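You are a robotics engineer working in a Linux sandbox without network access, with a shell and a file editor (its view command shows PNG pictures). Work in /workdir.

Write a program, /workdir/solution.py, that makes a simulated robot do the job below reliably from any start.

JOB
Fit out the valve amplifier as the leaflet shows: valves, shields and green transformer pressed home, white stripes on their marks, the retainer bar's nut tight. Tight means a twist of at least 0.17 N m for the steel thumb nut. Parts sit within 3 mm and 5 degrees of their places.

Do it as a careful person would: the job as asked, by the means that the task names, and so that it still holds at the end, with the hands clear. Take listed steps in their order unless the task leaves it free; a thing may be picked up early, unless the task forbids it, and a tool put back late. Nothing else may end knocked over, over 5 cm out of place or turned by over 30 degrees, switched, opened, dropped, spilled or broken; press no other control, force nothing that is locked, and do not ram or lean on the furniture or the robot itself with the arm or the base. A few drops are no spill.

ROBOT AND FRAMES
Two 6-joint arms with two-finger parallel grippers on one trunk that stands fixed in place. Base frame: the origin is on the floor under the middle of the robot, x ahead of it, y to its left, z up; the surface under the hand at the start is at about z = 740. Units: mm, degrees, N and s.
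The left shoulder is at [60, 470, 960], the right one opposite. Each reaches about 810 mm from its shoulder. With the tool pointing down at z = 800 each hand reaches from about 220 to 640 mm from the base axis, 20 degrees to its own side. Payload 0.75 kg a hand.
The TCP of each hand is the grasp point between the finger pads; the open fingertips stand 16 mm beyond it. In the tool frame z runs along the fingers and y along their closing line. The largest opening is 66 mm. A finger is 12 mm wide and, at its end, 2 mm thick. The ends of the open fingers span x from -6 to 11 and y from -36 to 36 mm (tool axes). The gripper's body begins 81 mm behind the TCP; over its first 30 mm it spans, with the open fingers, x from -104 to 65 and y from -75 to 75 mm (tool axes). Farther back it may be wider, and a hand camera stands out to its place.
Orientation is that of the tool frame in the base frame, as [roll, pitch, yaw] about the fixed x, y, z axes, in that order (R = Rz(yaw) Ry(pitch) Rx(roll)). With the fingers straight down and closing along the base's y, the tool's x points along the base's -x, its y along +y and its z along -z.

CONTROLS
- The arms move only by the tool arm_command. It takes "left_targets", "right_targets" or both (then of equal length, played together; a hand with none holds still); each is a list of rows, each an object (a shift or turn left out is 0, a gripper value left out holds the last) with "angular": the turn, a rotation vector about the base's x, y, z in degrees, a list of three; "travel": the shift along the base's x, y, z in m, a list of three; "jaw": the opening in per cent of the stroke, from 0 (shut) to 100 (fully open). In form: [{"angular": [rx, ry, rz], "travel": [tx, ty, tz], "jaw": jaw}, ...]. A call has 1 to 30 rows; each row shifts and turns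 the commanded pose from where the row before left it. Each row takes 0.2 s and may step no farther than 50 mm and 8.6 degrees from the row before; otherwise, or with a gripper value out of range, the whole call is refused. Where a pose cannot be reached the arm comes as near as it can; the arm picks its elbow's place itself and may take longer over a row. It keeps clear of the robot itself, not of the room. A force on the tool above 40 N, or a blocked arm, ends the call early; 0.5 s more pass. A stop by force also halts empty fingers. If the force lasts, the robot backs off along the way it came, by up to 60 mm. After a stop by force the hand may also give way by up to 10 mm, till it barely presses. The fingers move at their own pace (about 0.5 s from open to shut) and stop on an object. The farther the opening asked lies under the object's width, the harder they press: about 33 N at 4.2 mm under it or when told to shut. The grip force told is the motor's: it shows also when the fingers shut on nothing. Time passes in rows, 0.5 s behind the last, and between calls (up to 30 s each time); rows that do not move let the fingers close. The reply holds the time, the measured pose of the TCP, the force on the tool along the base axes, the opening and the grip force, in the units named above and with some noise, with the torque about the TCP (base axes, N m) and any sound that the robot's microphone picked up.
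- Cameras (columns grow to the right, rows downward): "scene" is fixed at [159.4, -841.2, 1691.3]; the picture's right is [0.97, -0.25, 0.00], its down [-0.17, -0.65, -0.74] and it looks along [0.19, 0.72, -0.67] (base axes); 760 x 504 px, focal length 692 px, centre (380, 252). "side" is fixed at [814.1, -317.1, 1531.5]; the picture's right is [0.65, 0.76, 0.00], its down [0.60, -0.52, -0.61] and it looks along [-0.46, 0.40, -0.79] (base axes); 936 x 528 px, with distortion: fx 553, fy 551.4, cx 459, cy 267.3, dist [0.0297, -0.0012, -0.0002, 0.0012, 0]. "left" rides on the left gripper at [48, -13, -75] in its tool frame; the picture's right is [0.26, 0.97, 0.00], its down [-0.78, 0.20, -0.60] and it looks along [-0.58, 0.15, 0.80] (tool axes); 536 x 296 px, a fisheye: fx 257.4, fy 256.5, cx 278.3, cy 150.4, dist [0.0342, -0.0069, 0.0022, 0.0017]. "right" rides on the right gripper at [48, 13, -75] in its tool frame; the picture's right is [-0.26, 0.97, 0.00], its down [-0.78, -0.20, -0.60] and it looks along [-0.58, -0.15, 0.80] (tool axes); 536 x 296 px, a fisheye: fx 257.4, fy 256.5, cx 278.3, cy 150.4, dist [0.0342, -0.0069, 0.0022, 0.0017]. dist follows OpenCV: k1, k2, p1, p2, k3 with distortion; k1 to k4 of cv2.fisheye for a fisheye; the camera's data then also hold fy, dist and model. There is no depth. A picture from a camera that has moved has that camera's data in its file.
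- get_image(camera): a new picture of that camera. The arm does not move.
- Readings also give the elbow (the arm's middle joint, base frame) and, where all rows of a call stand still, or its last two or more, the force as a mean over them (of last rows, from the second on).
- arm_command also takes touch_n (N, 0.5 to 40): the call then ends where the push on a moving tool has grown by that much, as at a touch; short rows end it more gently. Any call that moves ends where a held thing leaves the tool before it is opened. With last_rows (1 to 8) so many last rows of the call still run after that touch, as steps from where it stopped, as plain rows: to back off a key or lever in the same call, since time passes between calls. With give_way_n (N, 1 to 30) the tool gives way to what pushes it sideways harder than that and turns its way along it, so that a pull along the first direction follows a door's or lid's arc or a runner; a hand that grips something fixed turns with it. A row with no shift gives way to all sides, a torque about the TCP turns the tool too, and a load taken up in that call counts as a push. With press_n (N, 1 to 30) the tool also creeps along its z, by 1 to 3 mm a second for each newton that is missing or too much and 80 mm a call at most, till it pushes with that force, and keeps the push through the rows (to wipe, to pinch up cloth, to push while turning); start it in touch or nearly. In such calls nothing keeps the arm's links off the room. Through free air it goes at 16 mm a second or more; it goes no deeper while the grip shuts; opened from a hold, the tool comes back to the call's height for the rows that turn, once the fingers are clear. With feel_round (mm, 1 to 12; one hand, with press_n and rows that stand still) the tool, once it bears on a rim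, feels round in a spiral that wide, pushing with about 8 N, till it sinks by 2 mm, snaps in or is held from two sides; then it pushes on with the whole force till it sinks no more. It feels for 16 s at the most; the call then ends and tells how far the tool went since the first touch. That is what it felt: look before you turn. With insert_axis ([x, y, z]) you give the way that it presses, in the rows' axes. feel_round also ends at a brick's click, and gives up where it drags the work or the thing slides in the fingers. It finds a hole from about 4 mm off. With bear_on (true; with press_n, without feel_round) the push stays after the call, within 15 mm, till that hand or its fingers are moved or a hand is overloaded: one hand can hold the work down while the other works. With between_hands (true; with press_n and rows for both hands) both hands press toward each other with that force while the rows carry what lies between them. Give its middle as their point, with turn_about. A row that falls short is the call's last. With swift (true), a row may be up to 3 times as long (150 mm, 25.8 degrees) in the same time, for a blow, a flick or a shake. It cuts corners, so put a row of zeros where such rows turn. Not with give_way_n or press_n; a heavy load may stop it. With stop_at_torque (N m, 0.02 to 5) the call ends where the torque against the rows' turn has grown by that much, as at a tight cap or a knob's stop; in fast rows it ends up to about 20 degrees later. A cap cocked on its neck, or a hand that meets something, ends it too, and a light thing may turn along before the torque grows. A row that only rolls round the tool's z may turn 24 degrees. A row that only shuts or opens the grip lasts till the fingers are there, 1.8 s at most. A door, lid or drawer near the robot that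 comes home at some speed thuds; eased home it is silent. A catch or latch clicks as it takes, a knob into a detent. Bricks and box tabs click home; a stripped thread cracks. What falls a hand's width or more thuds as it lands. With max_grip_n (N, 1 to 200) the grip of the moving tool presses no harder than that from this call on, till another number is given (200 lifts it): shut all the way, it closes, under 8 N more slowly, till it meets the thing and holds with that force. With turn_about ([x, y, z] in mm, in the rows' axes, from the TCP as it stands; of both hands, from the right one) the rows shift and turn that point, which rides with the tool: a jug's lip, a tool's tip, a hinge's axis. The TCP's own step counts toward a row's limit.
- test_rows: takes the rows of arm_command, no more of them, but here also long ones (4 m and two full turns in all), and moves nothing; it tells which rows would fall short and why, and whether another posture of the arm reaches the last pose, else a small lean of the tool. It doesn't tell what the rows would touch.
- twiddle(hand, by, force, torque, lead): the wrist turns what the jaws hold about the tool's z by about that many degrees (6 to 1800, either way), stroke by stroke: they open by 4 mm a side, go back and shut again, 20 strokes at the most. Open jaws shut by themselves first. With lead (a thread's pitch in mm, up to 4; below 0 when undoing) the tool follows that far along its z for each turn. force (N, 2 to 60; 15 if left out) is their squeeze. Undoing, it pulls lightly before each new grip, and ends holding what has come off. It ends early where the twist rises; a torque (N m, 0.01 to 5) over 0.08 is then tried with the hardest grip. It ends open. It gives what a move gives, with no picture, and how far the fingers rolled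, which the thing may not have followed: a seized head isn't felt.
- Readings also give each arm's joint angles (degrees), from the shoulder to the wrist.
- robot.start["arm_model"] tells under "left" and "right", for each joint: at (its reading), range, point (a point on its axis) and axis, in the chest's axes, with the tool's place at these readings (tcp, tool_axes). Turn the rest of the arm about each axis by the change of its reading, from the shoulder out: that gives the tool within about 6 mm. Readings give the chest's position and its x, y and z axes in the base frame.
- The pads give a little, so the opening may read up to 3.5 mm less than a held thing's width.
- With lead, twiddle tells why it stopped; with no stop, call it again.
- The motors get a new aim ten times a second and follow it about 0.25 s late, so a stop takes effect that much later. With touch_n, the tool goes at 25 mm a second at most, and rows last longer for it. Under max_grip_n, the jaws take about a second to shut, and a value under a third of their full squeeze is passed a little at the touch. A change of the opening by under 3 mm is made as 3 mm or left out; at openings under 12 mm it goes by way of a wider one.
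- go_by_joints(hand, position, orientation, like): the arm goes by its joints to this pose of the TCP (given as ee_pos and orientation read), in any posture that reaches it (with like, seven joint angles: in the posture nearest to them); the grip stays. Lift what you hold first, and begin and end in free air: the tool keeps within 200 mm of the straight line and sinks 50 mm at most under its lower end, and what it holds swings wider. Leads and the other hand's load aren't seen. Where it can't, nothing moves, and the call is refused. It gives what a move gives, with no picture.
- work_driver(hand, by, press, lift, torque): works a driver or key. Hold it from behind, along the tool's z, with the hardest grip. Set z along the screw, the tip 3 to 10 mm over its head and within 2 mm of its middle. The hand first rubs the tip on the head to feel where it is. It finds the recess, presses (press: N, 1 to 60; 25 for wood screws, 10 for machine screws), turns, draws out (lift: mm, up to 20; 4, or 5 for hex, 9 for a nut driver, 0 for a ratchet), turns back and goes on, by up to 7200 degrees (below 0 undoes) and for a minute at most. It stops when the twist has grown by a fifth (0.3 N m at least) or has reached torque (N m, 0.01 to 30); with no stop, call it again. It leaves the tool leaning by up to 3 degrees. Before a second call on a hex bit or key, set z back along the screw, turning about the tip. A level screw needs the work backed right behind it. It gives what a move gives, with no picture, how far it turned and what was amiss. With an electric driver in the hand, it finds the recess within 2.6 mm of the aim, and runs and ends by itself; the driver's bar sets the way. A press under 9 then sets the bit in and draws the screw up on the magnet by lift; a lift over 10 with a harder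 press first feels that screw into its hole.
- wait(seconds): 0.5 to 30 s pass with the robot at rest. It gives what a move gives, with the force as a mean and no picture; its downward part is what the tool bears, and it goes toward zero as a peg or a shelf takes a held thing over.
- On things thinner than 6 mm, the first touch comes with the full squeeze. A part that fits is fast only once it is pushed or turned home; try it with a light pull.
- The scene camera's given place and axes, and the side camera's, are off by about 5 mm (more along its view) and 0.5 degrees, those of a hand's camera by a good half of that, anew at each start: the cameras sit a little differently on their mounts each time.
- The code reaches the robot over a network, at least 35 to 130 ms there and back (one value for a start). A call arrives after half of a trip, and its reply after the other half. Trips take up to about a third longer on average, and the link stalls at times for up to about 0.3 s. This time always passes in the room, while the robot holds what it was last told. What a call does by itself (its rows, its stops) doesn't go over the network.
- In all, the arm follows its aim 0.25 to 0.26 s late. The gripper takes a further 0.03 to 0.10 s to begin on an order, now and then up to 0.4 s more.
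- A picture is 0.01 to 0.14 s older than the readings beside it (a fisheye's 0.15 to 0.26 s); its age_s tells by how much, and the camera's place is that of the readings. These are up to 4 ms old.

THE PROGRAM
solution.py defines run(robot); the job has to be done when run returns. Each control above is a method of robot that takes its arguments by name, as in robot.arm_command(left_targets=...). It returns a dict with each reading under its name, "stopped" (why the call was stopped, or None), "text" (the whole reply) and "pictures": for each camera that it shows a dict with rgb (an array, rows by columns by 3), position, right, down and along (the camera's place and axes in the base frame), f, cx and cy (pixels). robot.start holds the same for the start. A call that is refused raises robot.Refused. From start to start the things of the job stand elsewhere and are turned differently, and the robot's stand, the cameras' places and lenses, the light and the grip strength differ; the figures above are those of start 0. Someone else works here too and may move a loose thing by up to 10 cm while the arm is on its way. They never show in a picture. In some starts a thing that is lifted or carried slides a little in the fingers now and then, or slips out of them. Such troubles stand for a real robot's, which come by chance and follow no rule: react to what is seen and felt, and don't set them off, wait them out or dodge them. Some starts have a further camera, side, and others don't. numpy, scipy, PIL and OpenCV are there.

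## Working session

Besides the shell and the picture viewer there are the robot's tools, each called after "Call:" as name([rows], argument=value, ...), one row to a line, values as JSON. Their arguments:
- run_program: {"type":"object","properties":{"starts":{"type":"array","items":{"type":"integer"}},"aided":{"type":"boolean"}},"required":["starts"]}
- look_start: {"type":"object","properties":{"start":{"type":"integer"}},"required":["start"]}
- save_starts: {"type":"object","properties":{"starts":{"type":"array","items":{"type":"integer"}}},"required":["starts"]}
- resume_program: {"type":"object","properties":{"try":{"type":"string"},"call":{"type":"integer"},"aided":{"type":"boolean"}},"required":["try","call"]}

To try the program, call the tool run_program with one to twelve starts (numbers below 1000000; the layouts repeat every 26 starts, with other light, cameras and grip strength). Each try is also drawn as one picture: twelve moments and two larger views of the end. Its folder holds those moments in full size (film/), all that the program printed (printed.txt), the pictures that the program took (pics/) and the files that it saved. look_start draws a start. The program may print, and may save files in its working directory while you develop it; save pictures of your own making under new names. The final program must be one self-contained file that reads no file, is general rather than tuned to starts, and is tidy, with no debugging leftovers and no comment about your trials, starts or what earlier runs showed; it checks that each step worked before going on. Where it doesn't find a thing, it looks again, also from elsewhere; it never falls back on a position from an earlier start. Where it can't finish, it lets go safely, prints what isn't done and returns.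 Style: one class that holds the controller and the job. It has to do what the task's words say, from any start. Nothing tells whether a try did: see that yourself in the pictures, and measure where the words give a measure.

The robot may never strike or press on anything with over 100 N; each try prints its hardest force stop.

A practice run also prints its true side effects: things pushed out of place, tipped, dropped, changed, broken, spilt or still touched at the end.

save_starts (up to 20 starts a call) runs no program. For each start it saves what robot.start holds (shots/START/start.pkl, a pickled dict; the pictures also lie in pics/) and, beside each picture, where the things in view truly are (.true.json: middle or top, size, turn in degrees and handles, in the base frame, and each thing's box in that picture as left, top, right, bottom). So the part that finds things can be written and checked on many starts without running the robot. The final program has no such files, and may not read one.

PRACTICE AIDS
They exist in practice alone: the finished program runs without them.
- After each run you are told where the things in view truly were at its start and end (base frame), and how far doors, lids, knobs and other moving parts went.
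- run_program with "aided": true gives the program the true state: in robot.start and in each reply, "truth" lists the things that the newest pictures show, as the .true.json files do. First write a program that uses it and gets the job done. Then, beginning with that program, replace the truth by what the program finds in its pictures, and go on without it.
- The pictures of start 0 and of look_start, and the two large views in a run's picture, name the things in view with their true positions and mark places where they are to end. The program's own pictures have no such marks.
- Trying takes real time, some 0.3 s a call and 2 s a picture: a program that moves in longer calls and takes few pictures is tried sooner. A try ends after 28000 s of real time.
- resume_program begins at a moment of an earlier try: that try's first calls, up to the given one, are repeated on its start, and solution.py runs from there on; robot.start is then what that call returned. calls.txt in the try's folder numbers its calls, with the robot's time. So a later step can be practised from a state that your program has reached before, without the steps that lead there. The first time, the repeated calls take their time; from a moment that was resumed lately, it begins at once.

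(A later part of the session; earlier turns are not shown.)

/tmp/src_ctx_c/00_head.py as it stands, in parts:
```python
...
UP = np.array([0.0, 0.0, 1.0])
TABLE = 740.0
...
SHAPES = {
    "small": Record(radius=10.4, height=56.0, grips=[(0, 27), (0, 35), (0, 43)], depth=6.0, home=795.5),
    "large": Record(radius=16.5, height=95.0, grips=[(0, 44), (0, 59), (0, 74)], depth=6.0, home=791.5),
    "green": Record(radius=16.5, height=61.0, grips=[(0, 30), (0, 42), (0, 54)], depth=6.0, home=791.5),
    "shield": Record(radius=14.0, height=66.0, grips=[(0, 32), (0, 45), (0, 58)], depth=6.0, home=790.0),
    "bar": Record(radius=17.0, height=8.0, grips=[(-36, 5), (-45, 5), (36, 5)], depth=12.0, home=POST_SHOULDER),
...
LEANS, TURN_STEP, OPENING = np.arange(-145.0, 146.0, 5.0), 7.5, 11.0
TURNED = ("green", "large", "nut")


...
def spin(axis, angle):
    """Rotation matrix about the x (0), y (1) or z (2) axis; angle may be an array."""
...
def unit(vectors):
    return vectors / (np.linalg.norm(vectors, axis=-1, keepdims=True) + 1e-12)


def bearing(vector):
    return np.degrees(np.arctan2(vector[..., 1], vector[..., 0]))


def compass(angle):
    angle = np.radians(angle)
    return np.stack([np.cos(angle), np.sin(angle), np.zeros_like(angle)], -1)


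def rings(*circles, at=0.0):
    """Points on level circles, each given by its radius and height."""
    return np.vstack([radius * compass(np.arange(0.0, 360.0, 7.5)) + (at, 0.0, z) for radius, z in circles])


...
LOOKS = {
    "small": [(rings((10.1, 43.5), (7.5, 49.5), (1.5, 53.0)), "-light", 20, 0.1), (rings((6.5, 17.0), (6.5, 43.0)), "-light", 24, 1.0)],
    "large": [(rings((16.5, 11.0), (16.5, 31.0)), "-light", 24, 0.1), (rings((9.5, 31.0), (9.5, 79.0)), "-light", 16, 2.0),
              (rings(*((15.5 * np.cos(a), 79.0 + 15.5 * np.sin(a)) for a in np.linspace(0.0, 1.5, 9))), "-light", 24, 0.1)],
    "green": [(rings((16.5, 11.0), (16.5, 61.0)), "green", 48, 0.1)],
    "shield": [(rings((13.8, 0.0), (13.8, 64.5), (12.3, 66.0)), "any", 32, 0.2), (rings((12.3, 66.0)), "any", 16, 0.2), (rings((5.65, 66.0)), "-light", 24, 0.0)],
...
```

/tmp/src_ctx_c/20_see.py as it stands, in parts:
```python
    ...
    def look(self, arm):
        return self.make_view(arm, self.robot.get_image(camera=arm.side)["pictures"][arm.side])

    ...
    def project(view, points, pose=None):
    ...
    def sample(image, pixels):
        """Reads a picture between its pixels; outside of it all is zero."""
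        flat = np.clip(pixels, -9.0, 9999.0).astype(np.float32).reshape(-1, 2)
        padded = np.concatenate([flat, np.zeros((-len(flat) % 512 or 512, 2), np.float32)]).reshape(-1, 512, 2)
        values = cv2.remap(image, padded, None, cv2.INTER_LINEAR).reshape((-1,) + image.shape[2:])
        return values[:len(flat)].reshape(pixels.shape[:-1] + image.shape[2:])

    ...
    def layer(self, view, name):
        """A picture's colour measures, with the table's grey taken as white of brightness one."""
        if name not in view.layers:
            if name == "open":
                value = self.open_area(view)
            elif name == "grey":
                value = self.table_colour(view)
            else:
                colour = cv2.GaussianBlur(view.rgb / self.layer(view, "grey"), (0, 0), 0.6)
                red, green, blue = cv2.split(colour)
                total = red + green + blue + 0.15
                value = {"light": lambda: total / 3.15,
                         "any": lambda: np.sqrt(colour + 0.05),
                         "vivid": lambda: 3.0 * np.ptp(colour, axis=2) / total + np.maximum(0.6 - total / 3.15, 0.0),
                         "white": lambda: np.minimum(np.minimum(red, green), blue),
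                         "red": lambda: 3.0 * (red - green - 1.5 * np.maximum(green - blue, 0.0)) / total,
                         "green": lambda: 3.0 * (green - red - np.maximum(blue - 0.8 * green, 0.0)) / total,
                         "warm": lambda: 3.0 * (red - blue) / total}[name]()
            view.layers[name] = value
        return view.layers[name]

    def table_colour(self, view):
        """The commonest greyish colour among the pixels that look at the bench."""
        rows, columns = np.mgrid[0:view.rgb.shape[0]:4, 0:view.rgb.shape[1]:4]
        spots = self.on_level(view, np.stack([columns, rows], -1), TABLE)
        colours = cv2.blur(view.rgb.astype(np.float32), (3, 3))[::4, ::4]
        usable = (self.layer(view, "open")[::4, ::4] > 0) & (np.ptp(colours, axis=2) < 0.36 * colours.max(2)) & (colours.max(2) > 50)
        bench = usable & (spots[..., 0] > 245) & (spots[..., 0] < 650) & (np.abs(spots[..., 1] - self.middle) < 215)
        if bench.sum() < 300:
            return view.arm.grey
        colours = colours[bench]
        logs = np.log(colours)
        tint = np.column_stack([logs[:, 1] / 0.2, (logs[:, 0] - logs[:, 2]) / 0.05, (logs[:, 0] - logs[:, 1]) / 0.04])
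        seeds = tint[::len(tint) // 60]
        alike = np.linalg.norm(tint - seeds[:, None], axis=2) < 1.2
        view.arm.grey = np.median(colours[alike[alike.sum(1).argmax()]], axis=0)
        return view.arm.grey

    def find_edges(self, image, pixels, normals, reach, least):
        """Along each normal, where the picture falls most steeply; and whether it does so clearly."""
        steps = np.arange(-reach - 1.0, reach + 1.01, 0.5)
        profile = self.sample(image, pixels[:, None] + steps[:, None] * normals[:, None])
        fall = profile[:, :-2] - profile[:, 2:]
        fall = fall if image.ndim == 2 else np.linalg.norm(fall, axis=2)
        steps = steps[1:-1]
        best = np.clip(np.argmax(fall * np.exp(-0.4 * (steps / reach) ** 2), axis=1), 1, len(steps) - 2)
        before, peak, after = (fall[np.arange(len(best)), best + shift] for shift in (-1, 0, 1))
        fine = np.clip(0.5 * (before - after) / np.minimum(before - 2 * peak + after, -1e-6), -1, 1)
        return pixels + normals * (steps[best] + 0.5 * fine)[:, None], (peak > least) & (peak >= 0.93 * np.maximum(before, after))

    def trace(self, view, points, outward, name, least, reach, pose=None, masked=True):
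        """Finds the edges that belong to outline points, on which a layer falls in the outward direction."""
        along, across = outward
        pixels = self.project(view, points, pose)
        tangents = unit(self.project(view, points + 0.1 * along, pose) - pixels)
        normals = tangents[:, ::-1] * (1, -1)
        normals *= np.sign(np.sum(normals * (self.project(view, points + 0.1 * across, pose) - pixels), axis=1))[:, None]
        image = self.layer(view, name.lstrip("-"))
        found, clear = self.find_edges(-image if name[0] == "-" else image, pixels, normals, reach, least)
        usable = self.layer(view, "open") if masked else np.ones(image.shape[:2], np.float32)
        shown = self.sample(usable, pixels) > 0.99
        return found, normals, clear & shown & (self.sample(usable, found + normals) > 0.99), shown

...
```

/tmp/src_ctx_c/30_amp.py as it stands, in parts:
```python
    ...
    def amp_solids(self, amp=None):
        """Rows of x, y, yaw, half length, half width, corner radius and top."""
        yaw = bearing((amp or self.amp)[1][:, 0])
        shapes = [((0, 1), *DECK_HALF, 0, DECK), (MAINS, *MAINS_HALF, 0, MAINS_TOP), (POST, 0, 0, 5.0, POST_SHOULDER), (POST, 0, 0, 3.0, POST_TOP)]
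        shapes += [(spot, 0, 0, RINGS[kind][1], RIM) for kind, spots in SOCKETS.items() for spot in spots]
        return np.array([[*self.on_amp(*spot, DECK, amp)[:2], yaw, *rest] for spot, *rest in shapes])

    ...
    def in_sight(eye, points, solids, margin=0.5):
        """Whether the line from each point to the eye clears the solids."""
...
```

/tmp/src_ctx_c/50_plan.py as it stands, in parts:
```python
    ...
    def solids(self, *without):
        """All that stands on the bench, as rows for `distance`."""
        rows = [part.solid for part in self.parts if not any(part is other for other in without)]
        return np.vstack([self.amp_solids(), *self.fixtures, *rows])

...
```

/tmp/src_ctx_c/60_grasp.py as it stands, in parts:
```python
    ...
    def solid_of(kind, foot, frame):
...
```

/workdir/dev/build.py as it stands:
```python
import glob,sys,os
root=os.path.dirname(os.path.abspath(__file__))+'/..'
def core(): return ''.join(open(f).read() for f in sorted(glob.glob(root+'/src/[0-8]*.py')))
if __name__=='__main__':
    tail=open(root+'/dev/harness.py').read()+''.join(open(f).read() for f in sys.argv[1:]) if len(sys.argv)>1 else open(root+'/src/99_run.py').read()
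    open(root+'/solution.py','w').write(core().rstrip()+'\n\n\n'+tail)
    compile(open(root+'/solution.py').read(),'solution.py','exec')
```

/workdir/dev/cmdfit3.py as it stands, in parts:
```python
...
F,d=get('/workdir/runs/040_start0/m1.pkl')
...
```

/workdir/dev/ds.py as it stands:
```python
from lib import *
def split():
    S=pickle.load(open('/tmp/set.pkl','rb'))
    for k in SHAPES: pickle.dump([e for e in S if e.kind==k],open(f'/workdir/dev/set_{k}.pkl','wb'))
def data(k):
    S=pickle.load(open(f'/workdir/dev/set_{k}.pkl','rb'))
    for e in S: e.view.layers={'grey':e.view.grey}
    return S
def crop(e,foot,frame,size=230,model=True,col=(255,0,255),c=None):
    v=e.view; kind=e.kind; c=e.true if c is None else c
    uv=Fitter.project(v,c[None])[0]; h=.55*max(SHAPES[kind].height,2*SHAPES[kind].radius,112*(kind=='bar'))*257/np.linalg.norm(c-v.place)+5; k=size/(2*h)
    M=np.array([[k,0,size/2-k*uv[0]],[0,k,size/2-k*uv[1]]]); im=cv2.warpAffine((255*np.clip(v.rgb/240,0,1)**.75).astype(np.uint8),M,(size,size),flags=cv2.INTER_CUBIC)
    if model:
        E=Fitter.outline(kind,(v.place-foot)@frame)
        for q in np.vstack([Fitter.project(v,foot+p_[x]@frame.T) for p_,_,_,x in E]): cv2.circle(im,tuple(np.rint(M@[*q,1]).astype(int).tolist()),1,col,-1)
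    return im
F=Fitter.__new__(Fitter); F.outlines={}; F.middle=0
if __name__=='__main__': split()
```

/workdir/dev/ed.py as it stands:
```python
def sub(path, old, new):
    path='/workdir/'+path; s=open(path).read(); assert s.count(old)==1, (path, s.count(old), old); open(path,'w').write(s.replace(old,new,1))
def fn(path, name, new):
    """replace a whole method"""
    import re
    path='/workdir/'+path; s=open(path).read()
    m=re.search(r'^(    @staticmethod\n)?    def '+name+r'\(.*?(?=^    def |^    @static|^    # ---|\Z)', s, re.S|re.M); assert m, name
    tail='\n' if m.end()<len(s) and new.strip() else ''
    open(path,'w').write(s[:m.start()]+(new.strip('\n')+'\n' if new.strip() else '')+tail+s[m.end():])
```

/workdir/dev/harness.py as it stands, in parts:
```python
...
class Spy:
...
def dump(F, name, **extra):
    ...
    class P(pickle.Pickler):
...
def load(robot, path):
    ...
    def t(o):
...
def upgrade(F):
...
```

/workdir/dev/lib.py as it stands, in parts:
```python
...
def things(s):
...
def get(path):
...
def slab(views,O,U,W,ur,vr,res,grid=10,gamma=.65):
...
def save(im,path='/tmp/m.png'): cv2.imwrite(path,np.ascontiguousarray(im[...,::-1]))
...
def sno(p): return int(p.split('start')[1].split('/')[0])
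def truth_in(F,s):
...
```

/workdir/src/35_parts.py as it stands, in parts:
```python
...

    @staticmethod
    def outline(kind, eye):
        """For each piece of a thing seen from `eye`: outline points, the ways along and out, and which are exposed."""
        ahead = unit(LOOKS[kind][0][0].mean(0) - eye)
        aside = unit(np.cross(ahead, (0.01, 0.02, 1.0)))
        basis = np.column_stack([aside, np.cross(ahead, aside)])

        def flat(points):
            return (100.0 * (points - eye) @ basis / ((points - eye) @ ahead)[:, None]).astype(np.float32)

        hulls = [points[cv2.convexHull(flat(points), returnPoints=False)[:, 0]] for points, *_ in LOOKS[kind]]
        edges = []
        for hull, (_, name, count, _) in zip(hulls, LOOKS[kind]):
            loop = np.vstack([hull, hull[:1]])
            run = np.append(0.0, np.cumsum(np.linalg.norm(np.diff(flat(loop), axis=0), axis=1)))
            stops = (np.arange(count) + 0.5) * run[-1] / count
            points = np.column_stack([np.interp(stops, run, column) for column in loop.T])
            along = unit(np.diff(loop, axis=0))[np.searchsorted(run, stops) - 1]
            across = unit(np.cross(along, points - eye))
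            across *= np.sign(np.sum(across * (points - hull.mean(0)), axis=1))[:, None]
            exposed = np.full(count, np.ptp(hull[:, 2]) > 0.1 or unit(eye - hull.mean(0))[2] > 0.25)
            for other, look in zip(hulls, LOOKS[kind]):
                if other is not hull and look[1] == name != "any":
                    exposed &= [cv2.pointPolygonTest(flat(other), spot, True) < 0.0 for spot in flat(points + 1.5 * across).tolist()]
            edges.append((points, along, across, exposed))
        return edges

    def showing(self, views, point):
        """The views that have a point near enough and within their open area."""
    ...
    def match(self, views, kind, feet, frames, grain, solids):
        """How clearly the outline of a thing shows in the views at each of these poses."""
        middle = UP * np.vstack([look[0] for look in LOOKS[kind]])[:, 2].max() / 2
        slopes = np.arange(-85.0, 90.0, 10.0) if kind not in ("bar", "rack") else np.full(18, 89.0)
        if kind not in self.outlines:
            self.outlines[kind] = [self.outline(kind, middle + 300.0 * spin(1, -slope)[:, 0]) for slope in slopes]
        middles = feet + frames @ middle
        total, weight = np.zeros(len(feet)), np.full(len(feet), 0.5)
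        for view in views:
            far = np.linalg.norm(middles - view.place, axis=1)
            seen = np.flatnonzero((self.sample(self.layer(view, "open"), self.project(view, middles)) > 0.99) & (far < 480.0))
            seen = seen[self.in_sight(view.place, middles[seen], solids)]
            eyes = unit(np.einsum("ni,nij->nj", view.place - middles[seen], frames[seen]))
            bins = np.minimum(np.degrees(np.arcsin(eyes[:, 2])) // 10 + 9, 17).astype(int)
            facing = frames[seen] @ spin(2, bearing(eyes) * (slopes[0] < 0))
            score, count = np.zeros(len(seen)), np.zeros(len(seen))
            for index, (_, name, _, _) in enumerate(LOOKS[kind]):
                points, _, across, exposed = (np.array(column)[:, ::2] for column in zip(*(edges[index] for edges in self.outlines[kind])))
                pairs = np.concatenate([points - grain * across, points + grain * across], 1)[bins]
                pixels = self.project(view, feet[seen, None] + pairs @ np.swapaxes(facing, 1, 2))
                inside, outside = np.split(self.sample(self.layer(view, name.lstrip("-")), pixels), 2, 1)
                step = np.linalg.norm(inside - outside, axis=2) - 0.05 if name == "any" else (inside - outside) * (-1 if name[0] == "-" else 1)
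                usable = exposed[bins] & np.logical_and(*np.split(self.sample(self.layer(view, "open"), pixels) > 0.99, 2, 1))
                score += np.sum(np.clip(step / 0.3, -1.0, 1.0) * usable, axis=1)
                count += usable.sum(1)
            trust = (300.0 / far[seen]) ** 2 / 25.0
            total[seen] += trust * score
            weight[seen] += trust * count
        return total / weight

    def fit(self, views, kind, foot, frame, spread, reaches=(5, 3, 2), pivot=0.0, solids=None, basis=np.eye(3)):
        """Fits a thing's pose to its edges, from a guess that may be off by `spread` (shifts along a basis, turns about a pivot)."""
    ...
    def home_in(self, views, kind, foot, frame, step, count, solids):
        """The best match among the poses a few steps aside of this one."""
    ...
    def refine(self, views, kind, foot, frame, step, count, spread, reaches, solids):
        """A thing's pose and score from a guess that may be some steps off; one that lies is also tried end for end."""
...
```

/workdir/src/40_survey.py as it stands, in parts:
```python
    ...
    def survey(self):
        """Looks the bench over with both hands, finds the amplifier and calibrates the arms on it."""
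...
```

```bash
cd /workdir/dev; export PYTHONPATH=$PYTHONPATH:.; cp -r ../src /workdir/src_047; python3 - <<'E'
from ed import *
sub('src/20_see.py','''                         "any": lambda: np.sqrt(colour + 0.05),
''','''                         "any": lambda: np.sqrt(colour + 0.05),
                         "edge": lambda: self.edge_ways(np.sqrt(colour + 0.05)),
''')
sub('src/20_see.py','''    def table_colour(self, view):''','''    @staticmethod
    def edge_ways(colour):
        """Which way the edges face at each pixel, faint ones too, as cosine and sine of twice their angle."""
        slopes = cv2.Sobel(colour, -1, 1, 0, scale=0.125) + 1j * cv2.Sobel(colour, -1, 0, 1, scale=0.125)
        ways = np.sum(slopes ** 2, axis=2) / (np.sum(np.abs(slopes) ** 2, axis=2) + 0.03 ** 2)
        return cv2.GaussianBlur(np.dstack([ways.real, ways.imag]).astype(np.float32), (0, 0), 1.2)

    def step(self, view, name, inner, outer):
        """By how much a layer falls from pixels inside of an outline to pixels outside of it."""
        image, sign = self.layer(view, name.lstrip("-")), -1.0 if name[0] == "-" else 1.0
        if "edge" in name:
            ways, (x, y) = self.sample(image, (inner + outer) / 2), np.moveaxis(unit(outer - inner), -1, 0)
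            return sign * EDGE_GAIN * (ways[..., 0] * (x * x - y * y) + ways[..., 1] * 2 * x * y)
        fall = self.sample(image, inner) - self.sample(image, outer)
        return np.linalg.norm(fall, axis=-1) if name == "any" else sign * fall

    def table_colour(self, view):''')
fn('src/20_see.py','find_edges','''
    def find_edges(self, view, name, pixels, normals, reach, least):
        """Along each normal, where a layer falls most steeply; and whether it does so clearly."""
        steps = np.arange(-reach - 0.5, reach + 0.51, 0.5)
        fall = self.step(view, name, *(pixels[:, None] + (steps[:, None] + half) * normals[:, None] for half in (-0.5, 0.5)))
        best = np.clip(np.argmax(fall * np.exp(-0.4 * (steps / reach) ** 2), axis=1), 1, len(steps) - 2)
        before, peak, after = (fall[np.arange(len(best)), best + shift] for shift in (-1, 0, 1))
        fine = np.clip(0.5 * (before - after) / np.minimum(before - 2 * peak + after, -1e-6), -1, 1)
        return pixels + normals * (steps[best] + 0.5 * fine)[:, None], (peak > least) & (peak >= 0.93 * np.maximum(before, after))
''')
sub('src/20_see.py','''        image = self.layer(view, name.lstrip("-"))
        found, clear = self.find_edges(-image if name[0] == "-" else image, pixels, normals, reach, least)
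        usable = self.layer(view, "open") if masked else np.ones(image.shape[:2], np.float32)''','''        found, clear = self.find_edges(view, name, pixels, normals, reach, least)
        usable = self.layer(view, "open") if masked else np.ones(view.rgb.shape[:2], np.float32)''')
sub('src/35_parts.py','''                inside, outside = np.split(self.sample(self.layer(view, name.lstrip("-")), pixels), 2, 1)
                step = np.linalg.norm(inside - outside, axis=2) - 0.05 if name == "any" else (inside - outside) * (-1 if name[0] == "-" else 1)
''','''                step = self.step(view, name, *np.split(pixels, 2, 1)) - 0.05 * (name == "any")
''')
sub('src/35_parts.py','''                if other is not hull and look[1] == name != "any":''','''                if other is not hull and (other is hulls[0] if kind == "small" and "-edge" != name else look[1] == name == "-light"):''')
sub('src/00_head.py','''TURNED = ("green", "large", "nut")''','''TURNED = ("green", "large", "nut")
EDGE_GAIN = 0.5''')
E
cat > t27.py <<'E'
from ds import *
import ds
CAP=rings((10.1,44.),(7.5,50.),(1.5,52.8)); ENV=rings((10.4,7.),(10.4,44.)); AN=rings((6.,15.),(6.,39.)); CONE=rings((4.5,51.4),(1.5,52.8)); TIP=rings((1.6,52.6),(1.,56.)); MICA=rings((7.8,39.))
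VAR={'old':[(rings((10.1, 43.5), (7.5, 49.5), (1.5, 53.0)), "-light", 20, 0.1), (rings((6.5, 17.0), (6.5, 43.0)), "-light", 24, 1.0)],
 'a':[(CAP,'edge',32,.1),(ENV,'edge',40,.1),(AN,'edge',28,1.),(AN,'-light',16,1.)],
 'b':[(CAP,'edge',32,.1),(ENV,'edge',40,.1),(AN,'edge',28,1.),(AN,'-light',16,1.),(CONE,'-edge',16,3.)],
 'c':[(CAP,'edge',32,.1),(ENV,'edge',40,.1),(AN,'edge',28,1.),(AN,'-light',16,1.),(CONE,'-edge',16,3.),(ENV,'-light',16,.5)],
 'd':[(CAP,'edge',32,.1),(ENV,'edge',40,.1),(AN,'edge',28,1.),(AN,'-light',16,1.),(CONE,'-edge',16,3.),(CAP,'-light',8,.5)],
 'e':[(CAP,'edge',32,.1),(ENV,'edge',40,.1),(AN,'edge',28,1.),(AN,'-light',16,1.),(CONE,'-edge',16,3.),(ENV,'-light',16,.5),(MICA,'-light',12,.5)],
}
def use(n): LOOKS['small']=VAR[n]; F.outlines={}
def perp(d,ray): return np.linalg.norm(d-(d@ray)*ray)
if __name__=='__main__':
  S=[e for e in data('small') if not e.gripped and not (e.start==27 and e.view.arm.side=='right')]
  up=[e for e in S if e.t['tilt']<10 and abs(e.frame[2,2])>.97]; print(len(S),len(up))
  for n in sys.argv[1:]:
    use(n); rng=np.random.default_rng(0); o=[]; t0=time.time()
    for e in up:
        foot=e.true-28*UP; g=foot+np.append(rng.normal(0,2.5,2),0); so=e.solids[e.solids[:,6]>TABLE+20]
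        h=F.home_in([e.view],'small',g,np.eye(3),1.5,5,so)[0]
        f=F.refine([e.view],'small',g,np.eye(3),1.5,5,(5,5,.5,.5,.5,.01),(3,2),so); ray=unit(foot+40*UP-e.view.place)
        g2=foot+np.append(compass(rng.uniform(0,360))[:2]*32,0); f2=F.refine([e.view],'small',g2,np.eye(3),1.5,5,(5,5,.5,.5,.5,.01),(3,2),so)
        o.append((perp(h-foot,ray),perp(f.foot-foot,ray),f.score,f.share,f2.score)); e.view.layers={'grey':e.view.grey}
        if o[-1][1]>4: print('   ',e.tag,np.round(o[-1],2))
    o=np.array(o); print(n,'home bad %d med %.2f | fit bad %d med %.2f q90 %.2f | score q2 %.2f q10 %.2f med %.2f share %.2f| off score med %.2f q90 %.2f'%((o[:,0]>4).sum(),np.median(o[:,0]),(o[:,1]>4).sum(),np.median(o[:,1]),np.quantile(o[:,1],.9),*np.quantile(o[:,2],[.02,.1,.5]),np.median(o[:,3]),*np.quantile(o[:,4],[.5,.9])),'%.0fs'%(time.time()-t0),flush=True)
E
python3 t27.py old a b c d e
```

```text
118 108
    044_start1/m1:0 [4.68 4.39 1.15 0.8  0.16]
    044_start3/m6:1 [4.33 4.04 0.62 0.46 0.16]
    044_start5/m4:0 [4.31 4.44 0.54 0.38 0.03]
    044_start5/m4:1 [6.39 5.93 0.69 0.61 0.  ]
    044_start8/m7:1 [2.76 4.1  0.89 0.67 0.4 ]
    047_start27/m1:0 [4.06 4.26 1.2  0.85 0.1 ]
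    047_start37/m8:0 [3.75 4.76 0.67 0.45 0.05]
    047_start40/m5:28 [9.52 9.83 0.48 0.3  0.31]
    047_start40/m8:0 [5.96 6.52 0.65 0.53 0.06]
old home bad 12 med 2.02 | fit bad 9 med 1.47 q90 3.61 | score q2 0.45 q10 0.64 med 0.89 share 0.70| off score med 0.17 q90 0.43 2s
    047_start27/m1:1 [3.63 4.04 0.93 0.68 0.43]
    047_start40/m8:0 [4.85 4.64 0.7  0.51 0.3 ]
a home bad 3 med 1.31 | fit bad 2 med 1.17 q90 2.93 | score q2 0.64 q10 0.82 med 0.98 share 0.76| off score med 0.22 q90 0.39 5s
    047_start27/m1:1 [3.63 4.04 0.83 0.68 0.28]
b home bad 1 med 1.29 | fit bad 1 med 1.25 q90 2.89 | score q2 0.67 q10 0.79 med 0.97 share 0.77| off score med 0.23 q90 0.37 6s
c home bad 1 med 1.32 | fit bad 0 med 1.22 q90 2.87 | score q2 0.58 q10 0.76 med 0.93 share 0.77| off score med 0.20 q90 0.33 7s
    047_start27/m1:1 [3.63 4.05 0.85 0.69 0.32]
d home bad 1 med 1.32 | fit bad 1 med 1.24 q90 2.88 | score q2 0.65 q10 0.80 med 0.97 share 0.77| off score med 0.22 q90 0.36 7s
e home bad 1 med 1.35 | fit bad 0 med 1.25 q90 2.78 | score q2 0.59 q10 0.75 med 0.93 share 0.76| off score med 0.19 q90 0.32 7s
```

```bash
cd /workdir/dev; export PYTHONPATH=$PYTHONPATH:.; cat > t28.py <<'E'
from t27 import *
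S=[e for e in data('small') if not e.gripped and e.t['tilt']>60]
for e in S: print(e.tag,e.t['yaw'],e.t['tilt'],e.true,'est',bearing(e.frame[:,2]).round(),(e.foot+28*e.frame[:,2]).round(1), {k:v for k,v in e.t.items() if k not in('name','centre','yaw','tilt','box')})
for n in sys.argv[1:]:
    use(n); rng=np.random.default_rng(0); print(n)
    for e in S:
        so=e.solids[e.solids[:,6]>TABLE+20]; o=[]
        for fl in (0,180):
            fr=spin(2,bearing(e.frame[:,2])+fl)@spin(1,90.); foot=e.true-28*fr[:,2]; foot[2]=TABLE+10.4
            h=F.home_in([e.view],'small',foot,fr,1.5,5,so); f=F.fit([e.view],'small',*h,(4,4,.5,2,2,6),(3,2),33.,so); m=F.match([e.view],'small',f.foot[None],f.frame[None],1.5,so)[0]
            o.append(f'{m:.2f}+{f.share/2:.2f} d{np.linalg.norm((f.foot+28*f.frame[:,2]-e.true)[:2]):.1f} a{bearing(f.frame[:,2]):.0f}')
        print('  ',e.tag,*o,sep=' | ')
E
python3 t28.py old b c e
```

```text
044_start4/m3:0 -164.0 90 [ 324.33 -126.07  750.  ] est -72.0 [ 324.4 -117.   750.4] {'size': [21.0, 21.0, 56.0], 'foot_top_z': [738.0, 763.0]}
044_start4/m3:1 -164.0 90 [ 324.33 -126.07  750.  ] est -71.0 [ 324.2 -117.   750.5] {'size': [21.0, 21.0, 56.0], 'foot_top_z': [738.0, 763.0]}
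047_start27/m5:0 -25.0 90 [555.09  12.13 751.  ] est 71.0 [549.2  -1.1 750.3] {'size': [21.0, 21.0, 56.0], 'foot_top_z': [737.0, 765.0]}
047_start27/m5:1 -25.0 90 [555.09  12.13 751.  ] est 68.0 [548.7  -0.3 749.9] {'size': [21.0, 21.0, 56.0], 'foot_top_z': [737.0, 765.0]}
047_start27/m6:0 -97.0 90 [ 367.4  -151.23  751.  ] est -16.0 [ 356.4 -157.2  750.4] {'size': [21.0, 21.0, 56.0], 'foot_top_z': [736.0, 765.0]}
047_start27/m6:1 -97.0 90 [ 367.4  -151.23  751.  ] est -17.0 [ 355.6 -158.5  750. ] {'size': [21.0, 21.0, 56.0], 'foot_top_z': [736.0, 765.0]}
047_start30/m6:0 -164.0 90 [ 324.73 -126.68  750.  ] est 106.0 [ 325.1 -127.1  750.4] {'size': [21.0, 21.0, 56.0], 'foot_top_z': [738.0, 763.0]}
047_start30/m6:1 -164.0 90 [ 324.73 -126.68  750.  ] est 106.0 [ 325.  -127.   750.7] {'size': [21.0, 21.0, 56.0], 'foot_top_z': [738.0, 763.0]}
047_start30/m7:0 -1.0 90 [278.87 -22.05 750.  ] est -89.0 [281.4 -23.1 750.4] {'size': [21.0, 21.0, 56.0], 'foot_top_z': [738.0, 763.0]}
047_start30/m7:1 -1.0 90 [278.87 -22.05 750.  ] est -90.0 [281.6 -24.  752. ] {'size': [21.0, 21.0, 56.0], 'foot_top_z': [738.0, 763.0]}
047_start40/m5:26 -113.0 90 [ 387.84 -170.69  750.  ] est -23.0 [ 387.8 -171.3  749.2] {'size': [21.0, 21.0, 56.0], 'foot_top_z': [736.0, 765.0]}
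047_start40/m12:0 -113.0 90 [ 387.84 -170.69  750.  ] est 151.0 [ 387.8 -171.5  752. ] {'size': [21.0, 21.0, 56.0], 'foot_top_z': [736.0, 765.0]}
047_start40/m13:0 -113.0 90 [ 387.84 -170.69  750.  ] est 162.0 [ 389.2 -170.   750.3] {'size': [21.0, 21.0, 56.0], 'foot_top_z': [736.0, 765.0]}
047_start40/m13:1 -113.0 90 [ 387.84 -170.69  750.  ] est 163.0 [ 388.8 -170.4  750.4] {'size': [21.0, 21.0, 56.0], 'foot_top_z': [736.0, 765.0]}
old
   | 044_start4/m3:0 | 0.30+0.28 d8.6 a-71 | 0.54+0.42 d4.3 a108
   | 044_start4/m3:1 | 0.39+0.26 d8.8 a-79 | 0.66+0.31 d3.3 a105
   | 047_start27/m5:0 | 0.48+0.25 d7.9 a61 | 0.59+0.28 d3.5 a-106
   | 047_start27/m5:1 | 0.66+0.25 d3.5 a63 | 0.57+0.24 d4.1 a-111
   | 047_start27/m6:0 | 0.61+0.33 d9.7 a-0 | 0.52+0.21 d8.8 a162
   | 047_start27/m6:1 | 0.71+0.28 d9.5 a-3 | 0.43+0.23 d9.2 a163
   | 047_start30/m6:0 | 0.63+0.41 d0.4 a106 | 0.28+0.34 d0.7 a-72
   | 047_start30/m6:1 | 0.49+0.30 d1.1 a103 | 0.26+0.23 d8.7 a-72
   | 047_start30/m7:0 | 0.71+0.41 d3.1 a-89 | 0.53+0.29 d2.6 a93
   | 047_start30/m7:1 | 0.67+0.33 d2.6 a-87 | 0.62+0.33 d2.7 a95
   | 047_start40/m5:26 | 0.34+0.36 d3.0 a-16 | 0.32+0.31 d10.4 a169
   | 047_start40/m12:0 | 0.40+0.35 d1.3 a160 | 0.34+0.35 d2.3 a-19
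   | 047_start40/m13:0 | 0.39+0.30 d4.4 a158 | 0.40+0.24 d3.1 a-24
   | 047_start40/m13:1 | 0.36+0.19 d5.4 a149 | 0.05+0.20 d7.1 a-27
b
   | 044_start4/m3:0 | 0.27+0.30 d3.7 a-74 | 0.39+0.34 d3.3 a104
   | 044_start4/m3:1 | 0.31+0.34 d3.6 a-73 | 0.46+0.39 d3.6 a107
   | 047_start27/m5:0 | 0.25+0.21 d0.5 a63 | 0.26+0.27 d7.6 a-102
   | 047_start27/m5:1 | 0.31+0.27 d7.7 a78 | 0.25+0.21 d4.6 a-111
   | 047_start27/m6:0 | 0.50+0.34 d10.2 a-4 | 0.26+0.26 d5.8 a177
   | 047_start27/m6:1 | 0.55+0.34 d9.7 a-4 | 0.20+0.21 d5.6 a170
   | 047_start30/m6:0 | 0.49+0.39 d1.2 a108 | 0.25+0.31 d1.8 a-75
   | 047_start30/m6:1 | 0.41+0.29 d1.3 a106 | 0.31+0.31 d1.3 a-78
   | 047_start30/m7:0 | 0.55+0.44 d3.0 a-89 | 0.42+0.36 d3.5 a91
   | 047_start30/m7:1 | 0.50+0.37 d2.9 a-89 | 0.41+0.34 d3.2 a91
   | 047_start40/m5:26 | 0.37+0.29 d5.6 a-24 | 0.42+0.33 d6.0 a155
   | 047_start40/m12:0 | 0.50+0.36 d2.7 a156 | 0.49+0.41 d1.0 a-24
   | 047_start40/m13:0 | 0.38+0.32 d3.5 a152 | 0.42+0.27 d0.9 a-27
   | 047_start40/m13:1 | 0.36+0.31 d1.7 a159 | 0.42+0.26 d4.3 a-11
c
   | 044_start4/m3:0 | 0.25+0.29 d3.4 a-74 | 0.37+0.33 d3.3 a104
   | 044_start4/m3:1 | 0.28+0.33 d3.6 a-73 | 0.37+0.34 d4.2 a105
   | 047_start27/m5:0 | 0.28+0.20 d0.6 a63 | 0.31+0.24 d6.6 a-108
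   | 047_start27/m5:1 | 0.27+0.23 d7.7 a78 | 0.21+0.20 d4.6 a-111
   | 047_start27/m6:0 | 0.46+0.33 d10.2 a-4 | 0.27+0.24 d5.8 a177
   | 047_start27/m6:1 | 0.53+0.32 d9.7 a-4 | 0.15+0.24 d5.4 a169
   | 047_start30/m6:0 | 0.47+0.39 d1.1 a107 | 0.27+0.31 d1.8 a-75
   | 047_start30/m6:1 | 0.42+0.29 d1.4 a106 | 0.31+0.30 d1.3 a-78
   | 047_start30/m7:0 | 0.54+0.44 d3.0 a-89 | 0.41+0.33 d2.6 a94
   | 047_start30/m7:1 | 0.49+0.37 d2.9 a-89 | 0.40+0.30 d2.5 a86
   | 047_start40/m5:26 | 0.39+0.29 d5.6 a-24 | 0.41+0.28 d6.0 a156
   | 047_start40/m12:0 | 0.46+0.33 d2.7 a156 | 0.47+0.40 d1.0 a-24
   | 047_start40/m13:0 | 0.42+0.34 d2.1 a157 | 0.40+0.26 d0.8 a-27
   | 047_start40/m13:1 | 0.30+0.25 d3.6 a159 | 0.25+0.21 d6.5 a-33
e
   | 044_start4/m3:0 | 0.25+0.29 d3.4 a-74 | 0.37+0.33 d3.3 a104
   | 044_start4/m3:1 | 0.28+0.33 d3.6 a-73 | 0.37+0.34 d4.2 a105
   | 047_start27/m5:0 | 0.28+0.20 d0.6 a63 | 0.32+0.23 d6.9 a-109
   | 047_start27/m5:1 | 0.27+0.23 d7.7 a78 | 0.32+0.22 d2.9 a-115
   | 047_start27/m6:0 | 0.46+0.33 d10.2 a-4 | 0.27+0.24 d5.8 a177
   | 047_start27/m6:1 | 0.53+0.32 d9.7 a-4 | 0.15+0.24 d5.4 a169
   | 047_start30/m6:0 | 0.47+0.39 d1.1 a107 | 0.27+0.31 d1.8 a-75
   | 047_start30/m6:1 | 0.42+0.29 d1.4 a106 | 0.32+0.35 d5.9 a-70
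   | 047_start30/m7:0 | 0.54+0.44 d3.0 a-89 | 0.41+0.33 d2.6 a94
   | 047_start30/m7:1 | 0.49+0.37 d2.9 a-89 | 0.40+0.30 d2.5 a86
   | 047_start40/m5:26 | 0.42+0.28 d5.1 a-24 | 0.41+0.28 d6.0 a156
   | 047_start40/m12:0 | 0.46+0.33 d2.7 a156 | 0.47+0.40 d1.0 a-24
   | 047_start40/m13:0 | 0.39+0.34 d2.1 a157 | 0.40+0.26 d0.8 a-27
   | 047_start40/m13:1 | 0.25+0.29 d2.3 a166 | 0.25+0.21 d6.5 a-33
```

```bash
cd /workdir/dev; export PYTHONPATH=$PYTHONPATH:.; cat > t29.py <<'E'
from t27 import *
S=[e for e in data('small') if not e.gripped and e.t['tilt']>60]
use('b'); ims=[]
for e in S:
    im=crop(e,e.foot,e.frame,300,False,c=e.foot+28*e.frame[:,2]); cv2.putText(im,e.tag[4:],(2,14),0,.5,(255,255,0)); ims.append(im)
while len(ims)%5: ims.append(ims[0]*0)
save(np.vstack([np.hstack(ims[i:i+5]) for i in range(0,len(ims),5)]))
E
python3 t29.py
```

```text
(no output)
```

View /tmp/m.png

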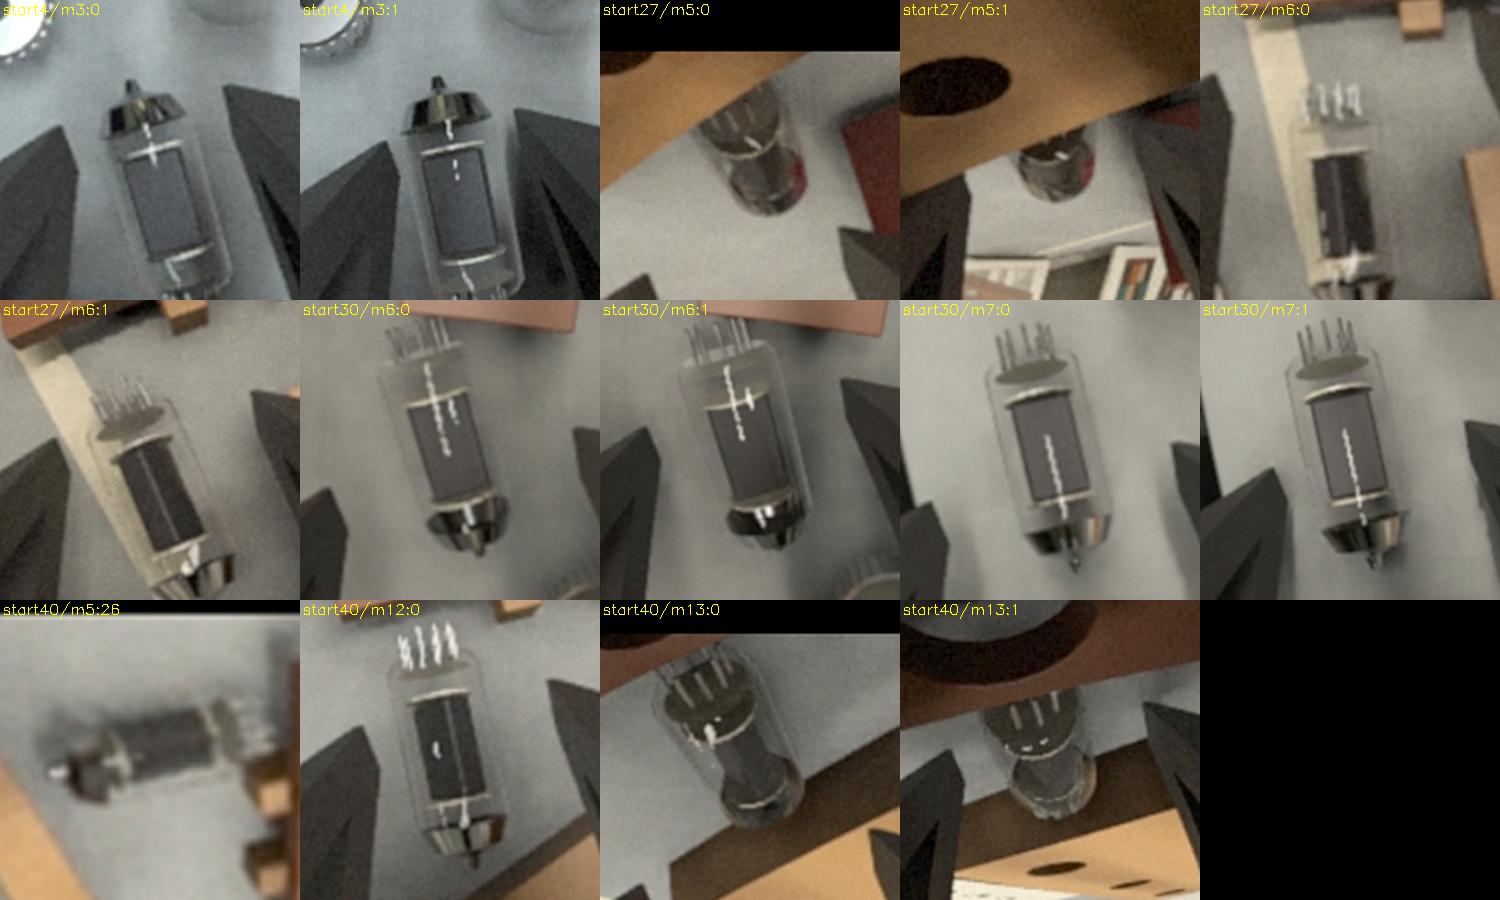

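```bash
cd /workdir/dev; export PYTHONPATH=$PYTHONPATH:.; cat > mklie.py <<'E'
from lib import *
out=[]
for p in sorted(glob.glob('/workdir/runs/0[34]*/survey.pkl')):
    s=sno(p)
    if not any(t['name']=='small valve' and t['tilt']>60 for t in things(s)): continue
    try: F,d=get(p)
    except Exception as e: print(p,e); continue
    upgrade(F)
    for t in truth_in(F,s):
        if t.kind=='small' and t.t['tilt']>60:
            V=[]
            for v in F.showing(d['views'],t.c):
                arm=Record(side=v.arm.side,error=v.arm.error.copy(),mount=v.arm.mount,grey=v.arm.grey,holds=None)
                g=F.layer(v,'grey'); w=Record(**{**vars(v),'arm':arm,'layers':{}}); w.grey=g; V.append(w)
            out.append(Record(views=V,true=t.c,t=t.t,start=s,tag=p.split('/')[-2],solids=np.vstack([F.amp_solids(),*[F.solid_of(u.kind,u.c-UP*SHAPES[u.kind].height/2,spin(2,u.t['yaw'])) for u in truth_in(F,s) if u.kind in SHAPES and u.t['tilt']<10]])))
            print(out[-1].tag,t.c,t.t['yaw'],len(V),flush=True)
pickle.dump(out,open('/workdir/dev/set_lie.pkl','wb'))
E
python3 mklie.py; cat > t29.py <<'E'
from t27 import *
S=pickle.load(open('set_lie.pkl','rb')); ims=[]
for e in S:
    a=compass(e.t['yaw']+90.); b=np.cross(UP,a)
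    V=sorted(e.views,key=lambda v:np.linalg.norm(v.place-e.true)*(1+2*abs(unit(v.place-e.true)@a))/unit(v.place-e.true)[2])[:3]
    for v in V:
        im=slab([Record(**{**vars(v),'rgb':v.rgb.astype(np.float32)})],e.true,a,b,(-42,42),(-18,18),.35,grid=0); cv2.putText(im,f"{e.tag[4:]} {e.t['yaw']}",(2,12),0,.4,(255,255,0)); ims.append(im)
while len(ims)%6: ims.append(ims[0]*0)
save(np.vstack([np.hstack(ims[i:i+6]) for i in range(0,len(ims),6)]))
E
python3 t29.py
```

```text
031_start1 [555.03  12.04 751.  ] -25.0 23
031_start4 [ 324.48 -126.54  750.  ] -164.0 6
032_start14 [ 386.   -169.17  750.  ] -113.0 8
032_start15 [ 378.7  -223.44  750.  ] 128.0 8
032_start17 [ 531.46 -226.55  752.  ] 7.0 10
032_start18 [335.12  35.81 750.  ] 60.0 12
032_start6 [611.89 -10.15 750.  ] 80.0 18
032_start6 [ 406.43 -139.42  750.  ] 92.0 8
032_start6 [394.83 -27.38 751.  ] 39.0 11
044_start1 [555.54  12.19 751.  ] -25.0 22
044_start4 [ 324.33 -126.07  750.  ] -164.0 8
047_start27 [555.09  12.13 751.  ] -25.0 25
047_start30 [ 324.73 -126.68  750.  ] -164.0 7
047_start40 [ 386.07 -169.62  750.  ] -113.0 9
```

View /tmp/m.png

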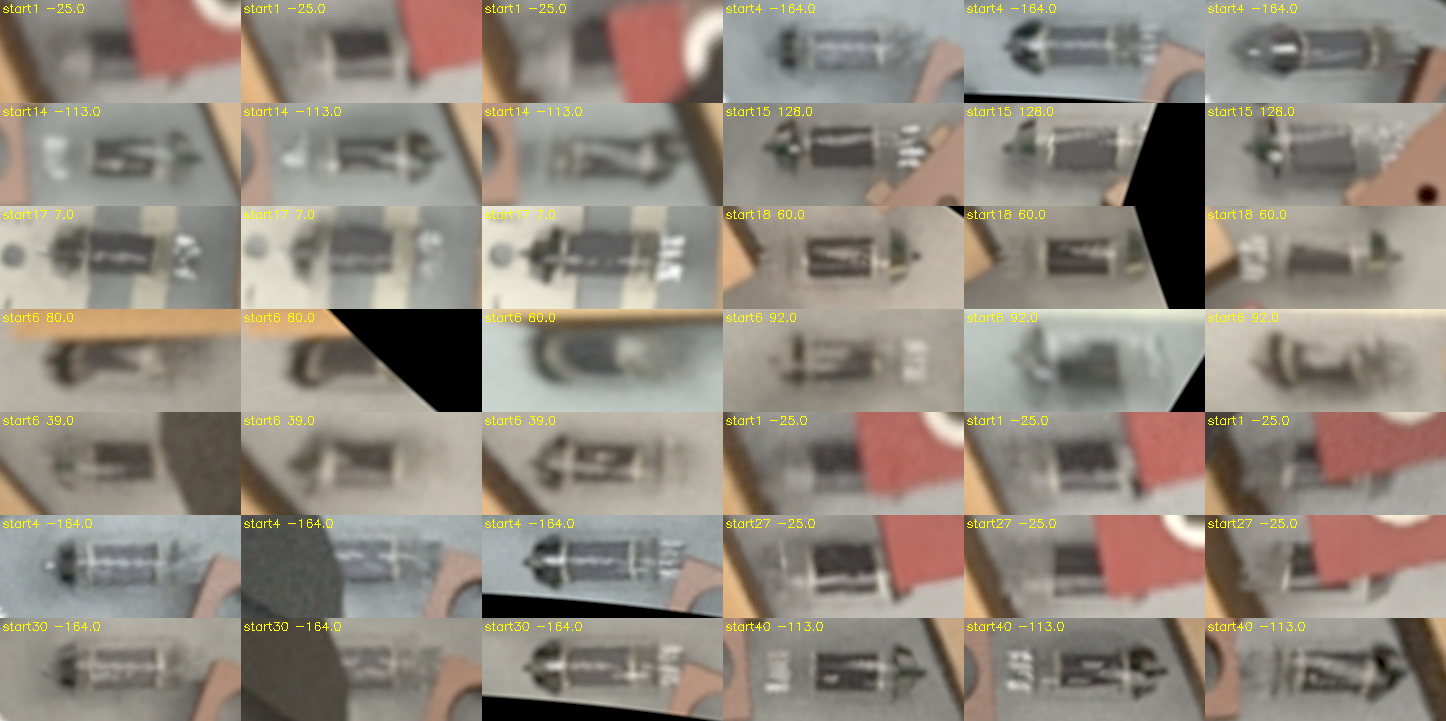

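```bash
cd /workdir/dev; export PYTHONPATH=$PYTHONPATH:.; cat > t30.py <<'E'
from t27 import *
SIGN={1:1,4:-1,14:1,15:-1,17:-1,18:1,6:-1}
L=pickle.load(open('set_lie.pkl','rb'))
for e in L:
    for v in e.views: v.layers={'grey':v.grey}
    e.axis=compass(e.t['yaw']+90.*SIGN[e.start%26])
def sense(views,mid,axis,solids,d=(17.5,19.,20.5,22.),w=5.):
    b=np.cross(UP,axis); P=np.array([[mid+s*x*axis+y*b for x in d for y in np.linspace(-w,w,5)] for s in (1,-1)]); tot=wt=0; o=[]
    for v in views:
        px=F.project(v,P); ok=(F.sample(F.layer(v,'open'),px)>.99)&F.in_sight(v.place,P.reshape(-1,3),solids).reshape(2,-1)
        if ok.mean(1).min()<.6: continue
        l=np.log(F.sample(F.layer(v,'light'),px)+.1); x=np.clip(np.median(l[1][ok[1]])-np.median(l[0][ok[0]]),-.4,.4); r=mid-v.place; k=(1-(unit(r)@axis)**2)**3*min(200/np.linalg.norm(r),1.5)
        tot+=k*x; wt+=k; o.append((round(x,2),round(k,1)))
    return tot,wt,o
if __name__=='__main__':
  for e in L:
    print(e.tag,*['%.2f/%.1f'%sense(e.views,e.true+(s-1)*e.axis,e.axis,e.solids)[:2] for s in (-4,-2,0,2,4)],[(float(a),float(b)) for a,b in sense(e.views,e.true-e.axis,e.axis,e.solids)[2] if b>.2])
  S=[e for e in data('small') if not e.gripped and e.t['tilt']>60]
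  for e,fl in zip(S,(-1,-1,1,1,1,1,1,1,1,1,1,-1,-1,-1)):
    ax=unit(e.frame[:,2]*(1,1,0)); c=e.foot+27*e.frame[:,2] if e.start==27 else e.true
    print(e.tag,*['%.2f/%.1f'%sense([e.view],c+s*ax*fl,ax*fl,e.solids[e.solids[:,6]>760])[:2] for s in (-4,-2,0,2,4)])
E
python3 t30.py
```

```text
031_start1 -0.22/4.5 -0.08/3.4 0.29/2.9 0.29/1.9 0.29/1.9 [(-0.07000000029802322, 0.3), (0.10000000149011612, 0.3), (-0.10999999940395355, 0.3), (0.07999999821186066, 0.3), (0.07000000029802322, 0.3), (0.15000000596046448, 0.3), (0.15000000596046448, 0.5)]
031_start4 0.28/1.5 0.36/1.5 0.39/1.6 0.39/1.6 0.23/1.6 [(0.4000000059604645, 0.4), (0.4000000059604645, 0.7), (-0.03999999910593033, 0.3)]
032_start14 0.66/2.9 0.85/2.9 0.99/2.8 1.03/2.8 0.94/2.8 [(0.4000000059604645, 0.4), (0.3199999928474426, 0.4), (0.4000000059604645, 0.7), (0.4000000059604645, 0.6), (0.3199999928474426, 0.3)]
032_start15 0.88/2.6 0.85/2.6 0.88/2.6 1.06/3.1 0.73/3.1 [(-0.019999999552965164, 0.3), (0.4000000059604645, 0.5), (0.4000000059604645, 0.7), (0.4000000059604645, 0.6), (0.4000000059604645, 0.5)]
032_start17 0.45/2.2 0.65/2.2 0.78/2.2 0.69/2.2 0.27/2.2 [(0.23000000417232513, 0.5), (0.36000001430511475, 0.6), (0.4000000059604645, 0.6), (0.4000000059604645, 0.5)]
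032_start18 1.57/5.3 1.82/5.4 1.58/5.4 0.89/4.7 0.36/4.7 [(0.3499999940395355, 0.5), (0.4000000059604645, 0.6), (0.14000000059604645, 0.4), (0.20000000298023224, 0.4), (0.23000000417232513, 0.7), (0.2199999988079071, 0.4), (0.4000000059604645, 0.3), (0.33000001311302185, 0.3), (0.4000000059604645, 0.6), (0.2199999988079071, 0.5), (0.3100000023841858, 0.7)]
032_start6 0.46/2.2 0.50/2.1 0.45/1.8 0.47/1.8 0.32/1.7 [(0.25999999046325684, 0.3), (0.3799999952316284, 0.3), (0.4000000059604645, 0.3)]
032_start6 0.87/2.6 0.85/2.4 0.68/2.4 0.30/2.3 -0.12/2.3 [(0.23000000417232513, 0.6), (0.4000000059604645, 0.3), (0.3400000035762787, 0.6), (0.3400000035762787, 0.3), (0.25, 0.4)]
032_start6 0.89/3.3 1.03/3.3 0.93/3.2 0.75/3.2 0.33/3.2 [(0.4000000059604645, 0.4), (0.10999999940395355, 0.3), (0.23999999463558197, 0.4), (0.25, 0.4), (0.4000000059604645, 0.6), (0.1599999964237213, 0.3), (0.3199999928474426, 0.6)]
044_start1 -0.24/4.9 0.12/4.3 0.48/4.3 0.35/2.1 0.25/1.8 [(0.11999999731779099, 0.4), (0.07999999821186066, 0.3), (0.10000000149011612, 0.4), (-0.009999999776482582, 0.3), (0.0, 0.3), (0.10999999940395355, 0.3), (0.27000001072883606, 0.4), (0.1599999964237213, 0.5), (0.20000000298023224, 0.5)]
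044_start4 0.45/1.7 0.48/1.7 0.42/1.7 0.39/1.7 0.24/1.7 [(-0.05000000074505806, 0.3), (0.4000000059604645, 0.5), (0.4000000059604645, 0.6), (-0.07000000029802322, 0.3)]
047_start27 0.25/4.3 0.30/4.1 0.21/4.0 -0.19/3.3 -0.35/2.6 [(0.05999999865889549, 0.4), (0.23000000417232513, 0.3), (0.3499999940395355, 0.4), (-0.14000000059604645, 0.3), (0.4000000059604645, 0.3), (0.27000001072883606, 0.3), (0.1599999964237213, 0.3), (0.019999999552965164, 0.4), (0.25999999046325684, 0.3), (-0.4000000059604645, 0.3)]
047_start30 0.51/1.9 0.46/1.9 0.43/1.9 0.36/1.9 0.18/1.9 [(0.05000000074505806, 0.3), (-0.029999999329447746, 0.3), (0.4000000059604645, 0.5), (0.4000000059604645, 0.6), (-0.07999999821186066, 0.3)]
047_start40 0.78/2.6 0.90/2.6 0.92/2.6 1.00/2.7 0.85/2.7 [(0.4000000059604645, 0.4), (0.4000000059604645, 0.4), (0.4000000059604645, 0.7), (0.4000000059604645, 0.6), (0.23999999463558197, 0.3)]
044_start4/m3:0 0.29/1.5 0.25/1.5 0.01/1.5 -0.37/1.5 -0.60/1.5
044_start4/m3:1 0.45/1.5 0.23/1.5 -0.09/1.5 -0.25/1.5 -0.60/1.5
047_start27/m5:0 0.02/0.0 0.02/0.0 0.02/0.0 0.01/0.0 0.00/0.0
047_start27/m5:1 0.00/0.0 0.00/0.0 0.00/0.0 0.00/0.0 0.00/0.0
047_start27/m6:0 0.55/1.4 0.55/1.4 0.56/1.4 0.56/1.4 0.56/1.4
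047_start27/m6:1 0.50/1.2 0.51/1.3 0.52/1.3 0.54/1.3 0.27/1.4
047_start30/m6:0 0.52/1.3 0.51/1.3 0.50/1.2 0.49/1.2 0.33/1.2
047_start30/m6:1 0.44/1.1 0.42/1.1 0.41/1.0 0.39/1.0 0.37/0.9
047_start30/m7:0 0.55/1.4 0.56/1.4 0.57/1.4 0.39/1.4 0.25/1.5
047_start30/m7:1 0.53/1.4 0.58/1.4 0.58/1.5 0.59/1.5 0.59/1.5
047_start40/m5:26 0.15/0.4 0.15/0.4 0.15/0.4 0.04/0.4 -0.09/0.4
047_start40/m12:0 0.59/1.5 0.59/1.5 0.52/1.5 0.52/1.5 0.60/1.5
047_start40/m13:0 0.06/0.2 0.01/0.2 -0.03/0.2 -0.05/0.2 -0.02/0.2
047_start40/m13:1 -0.00/0.0 -0.00/0.0 -0.00/0.0 -0.00/0.0 -0.00/0.0
```

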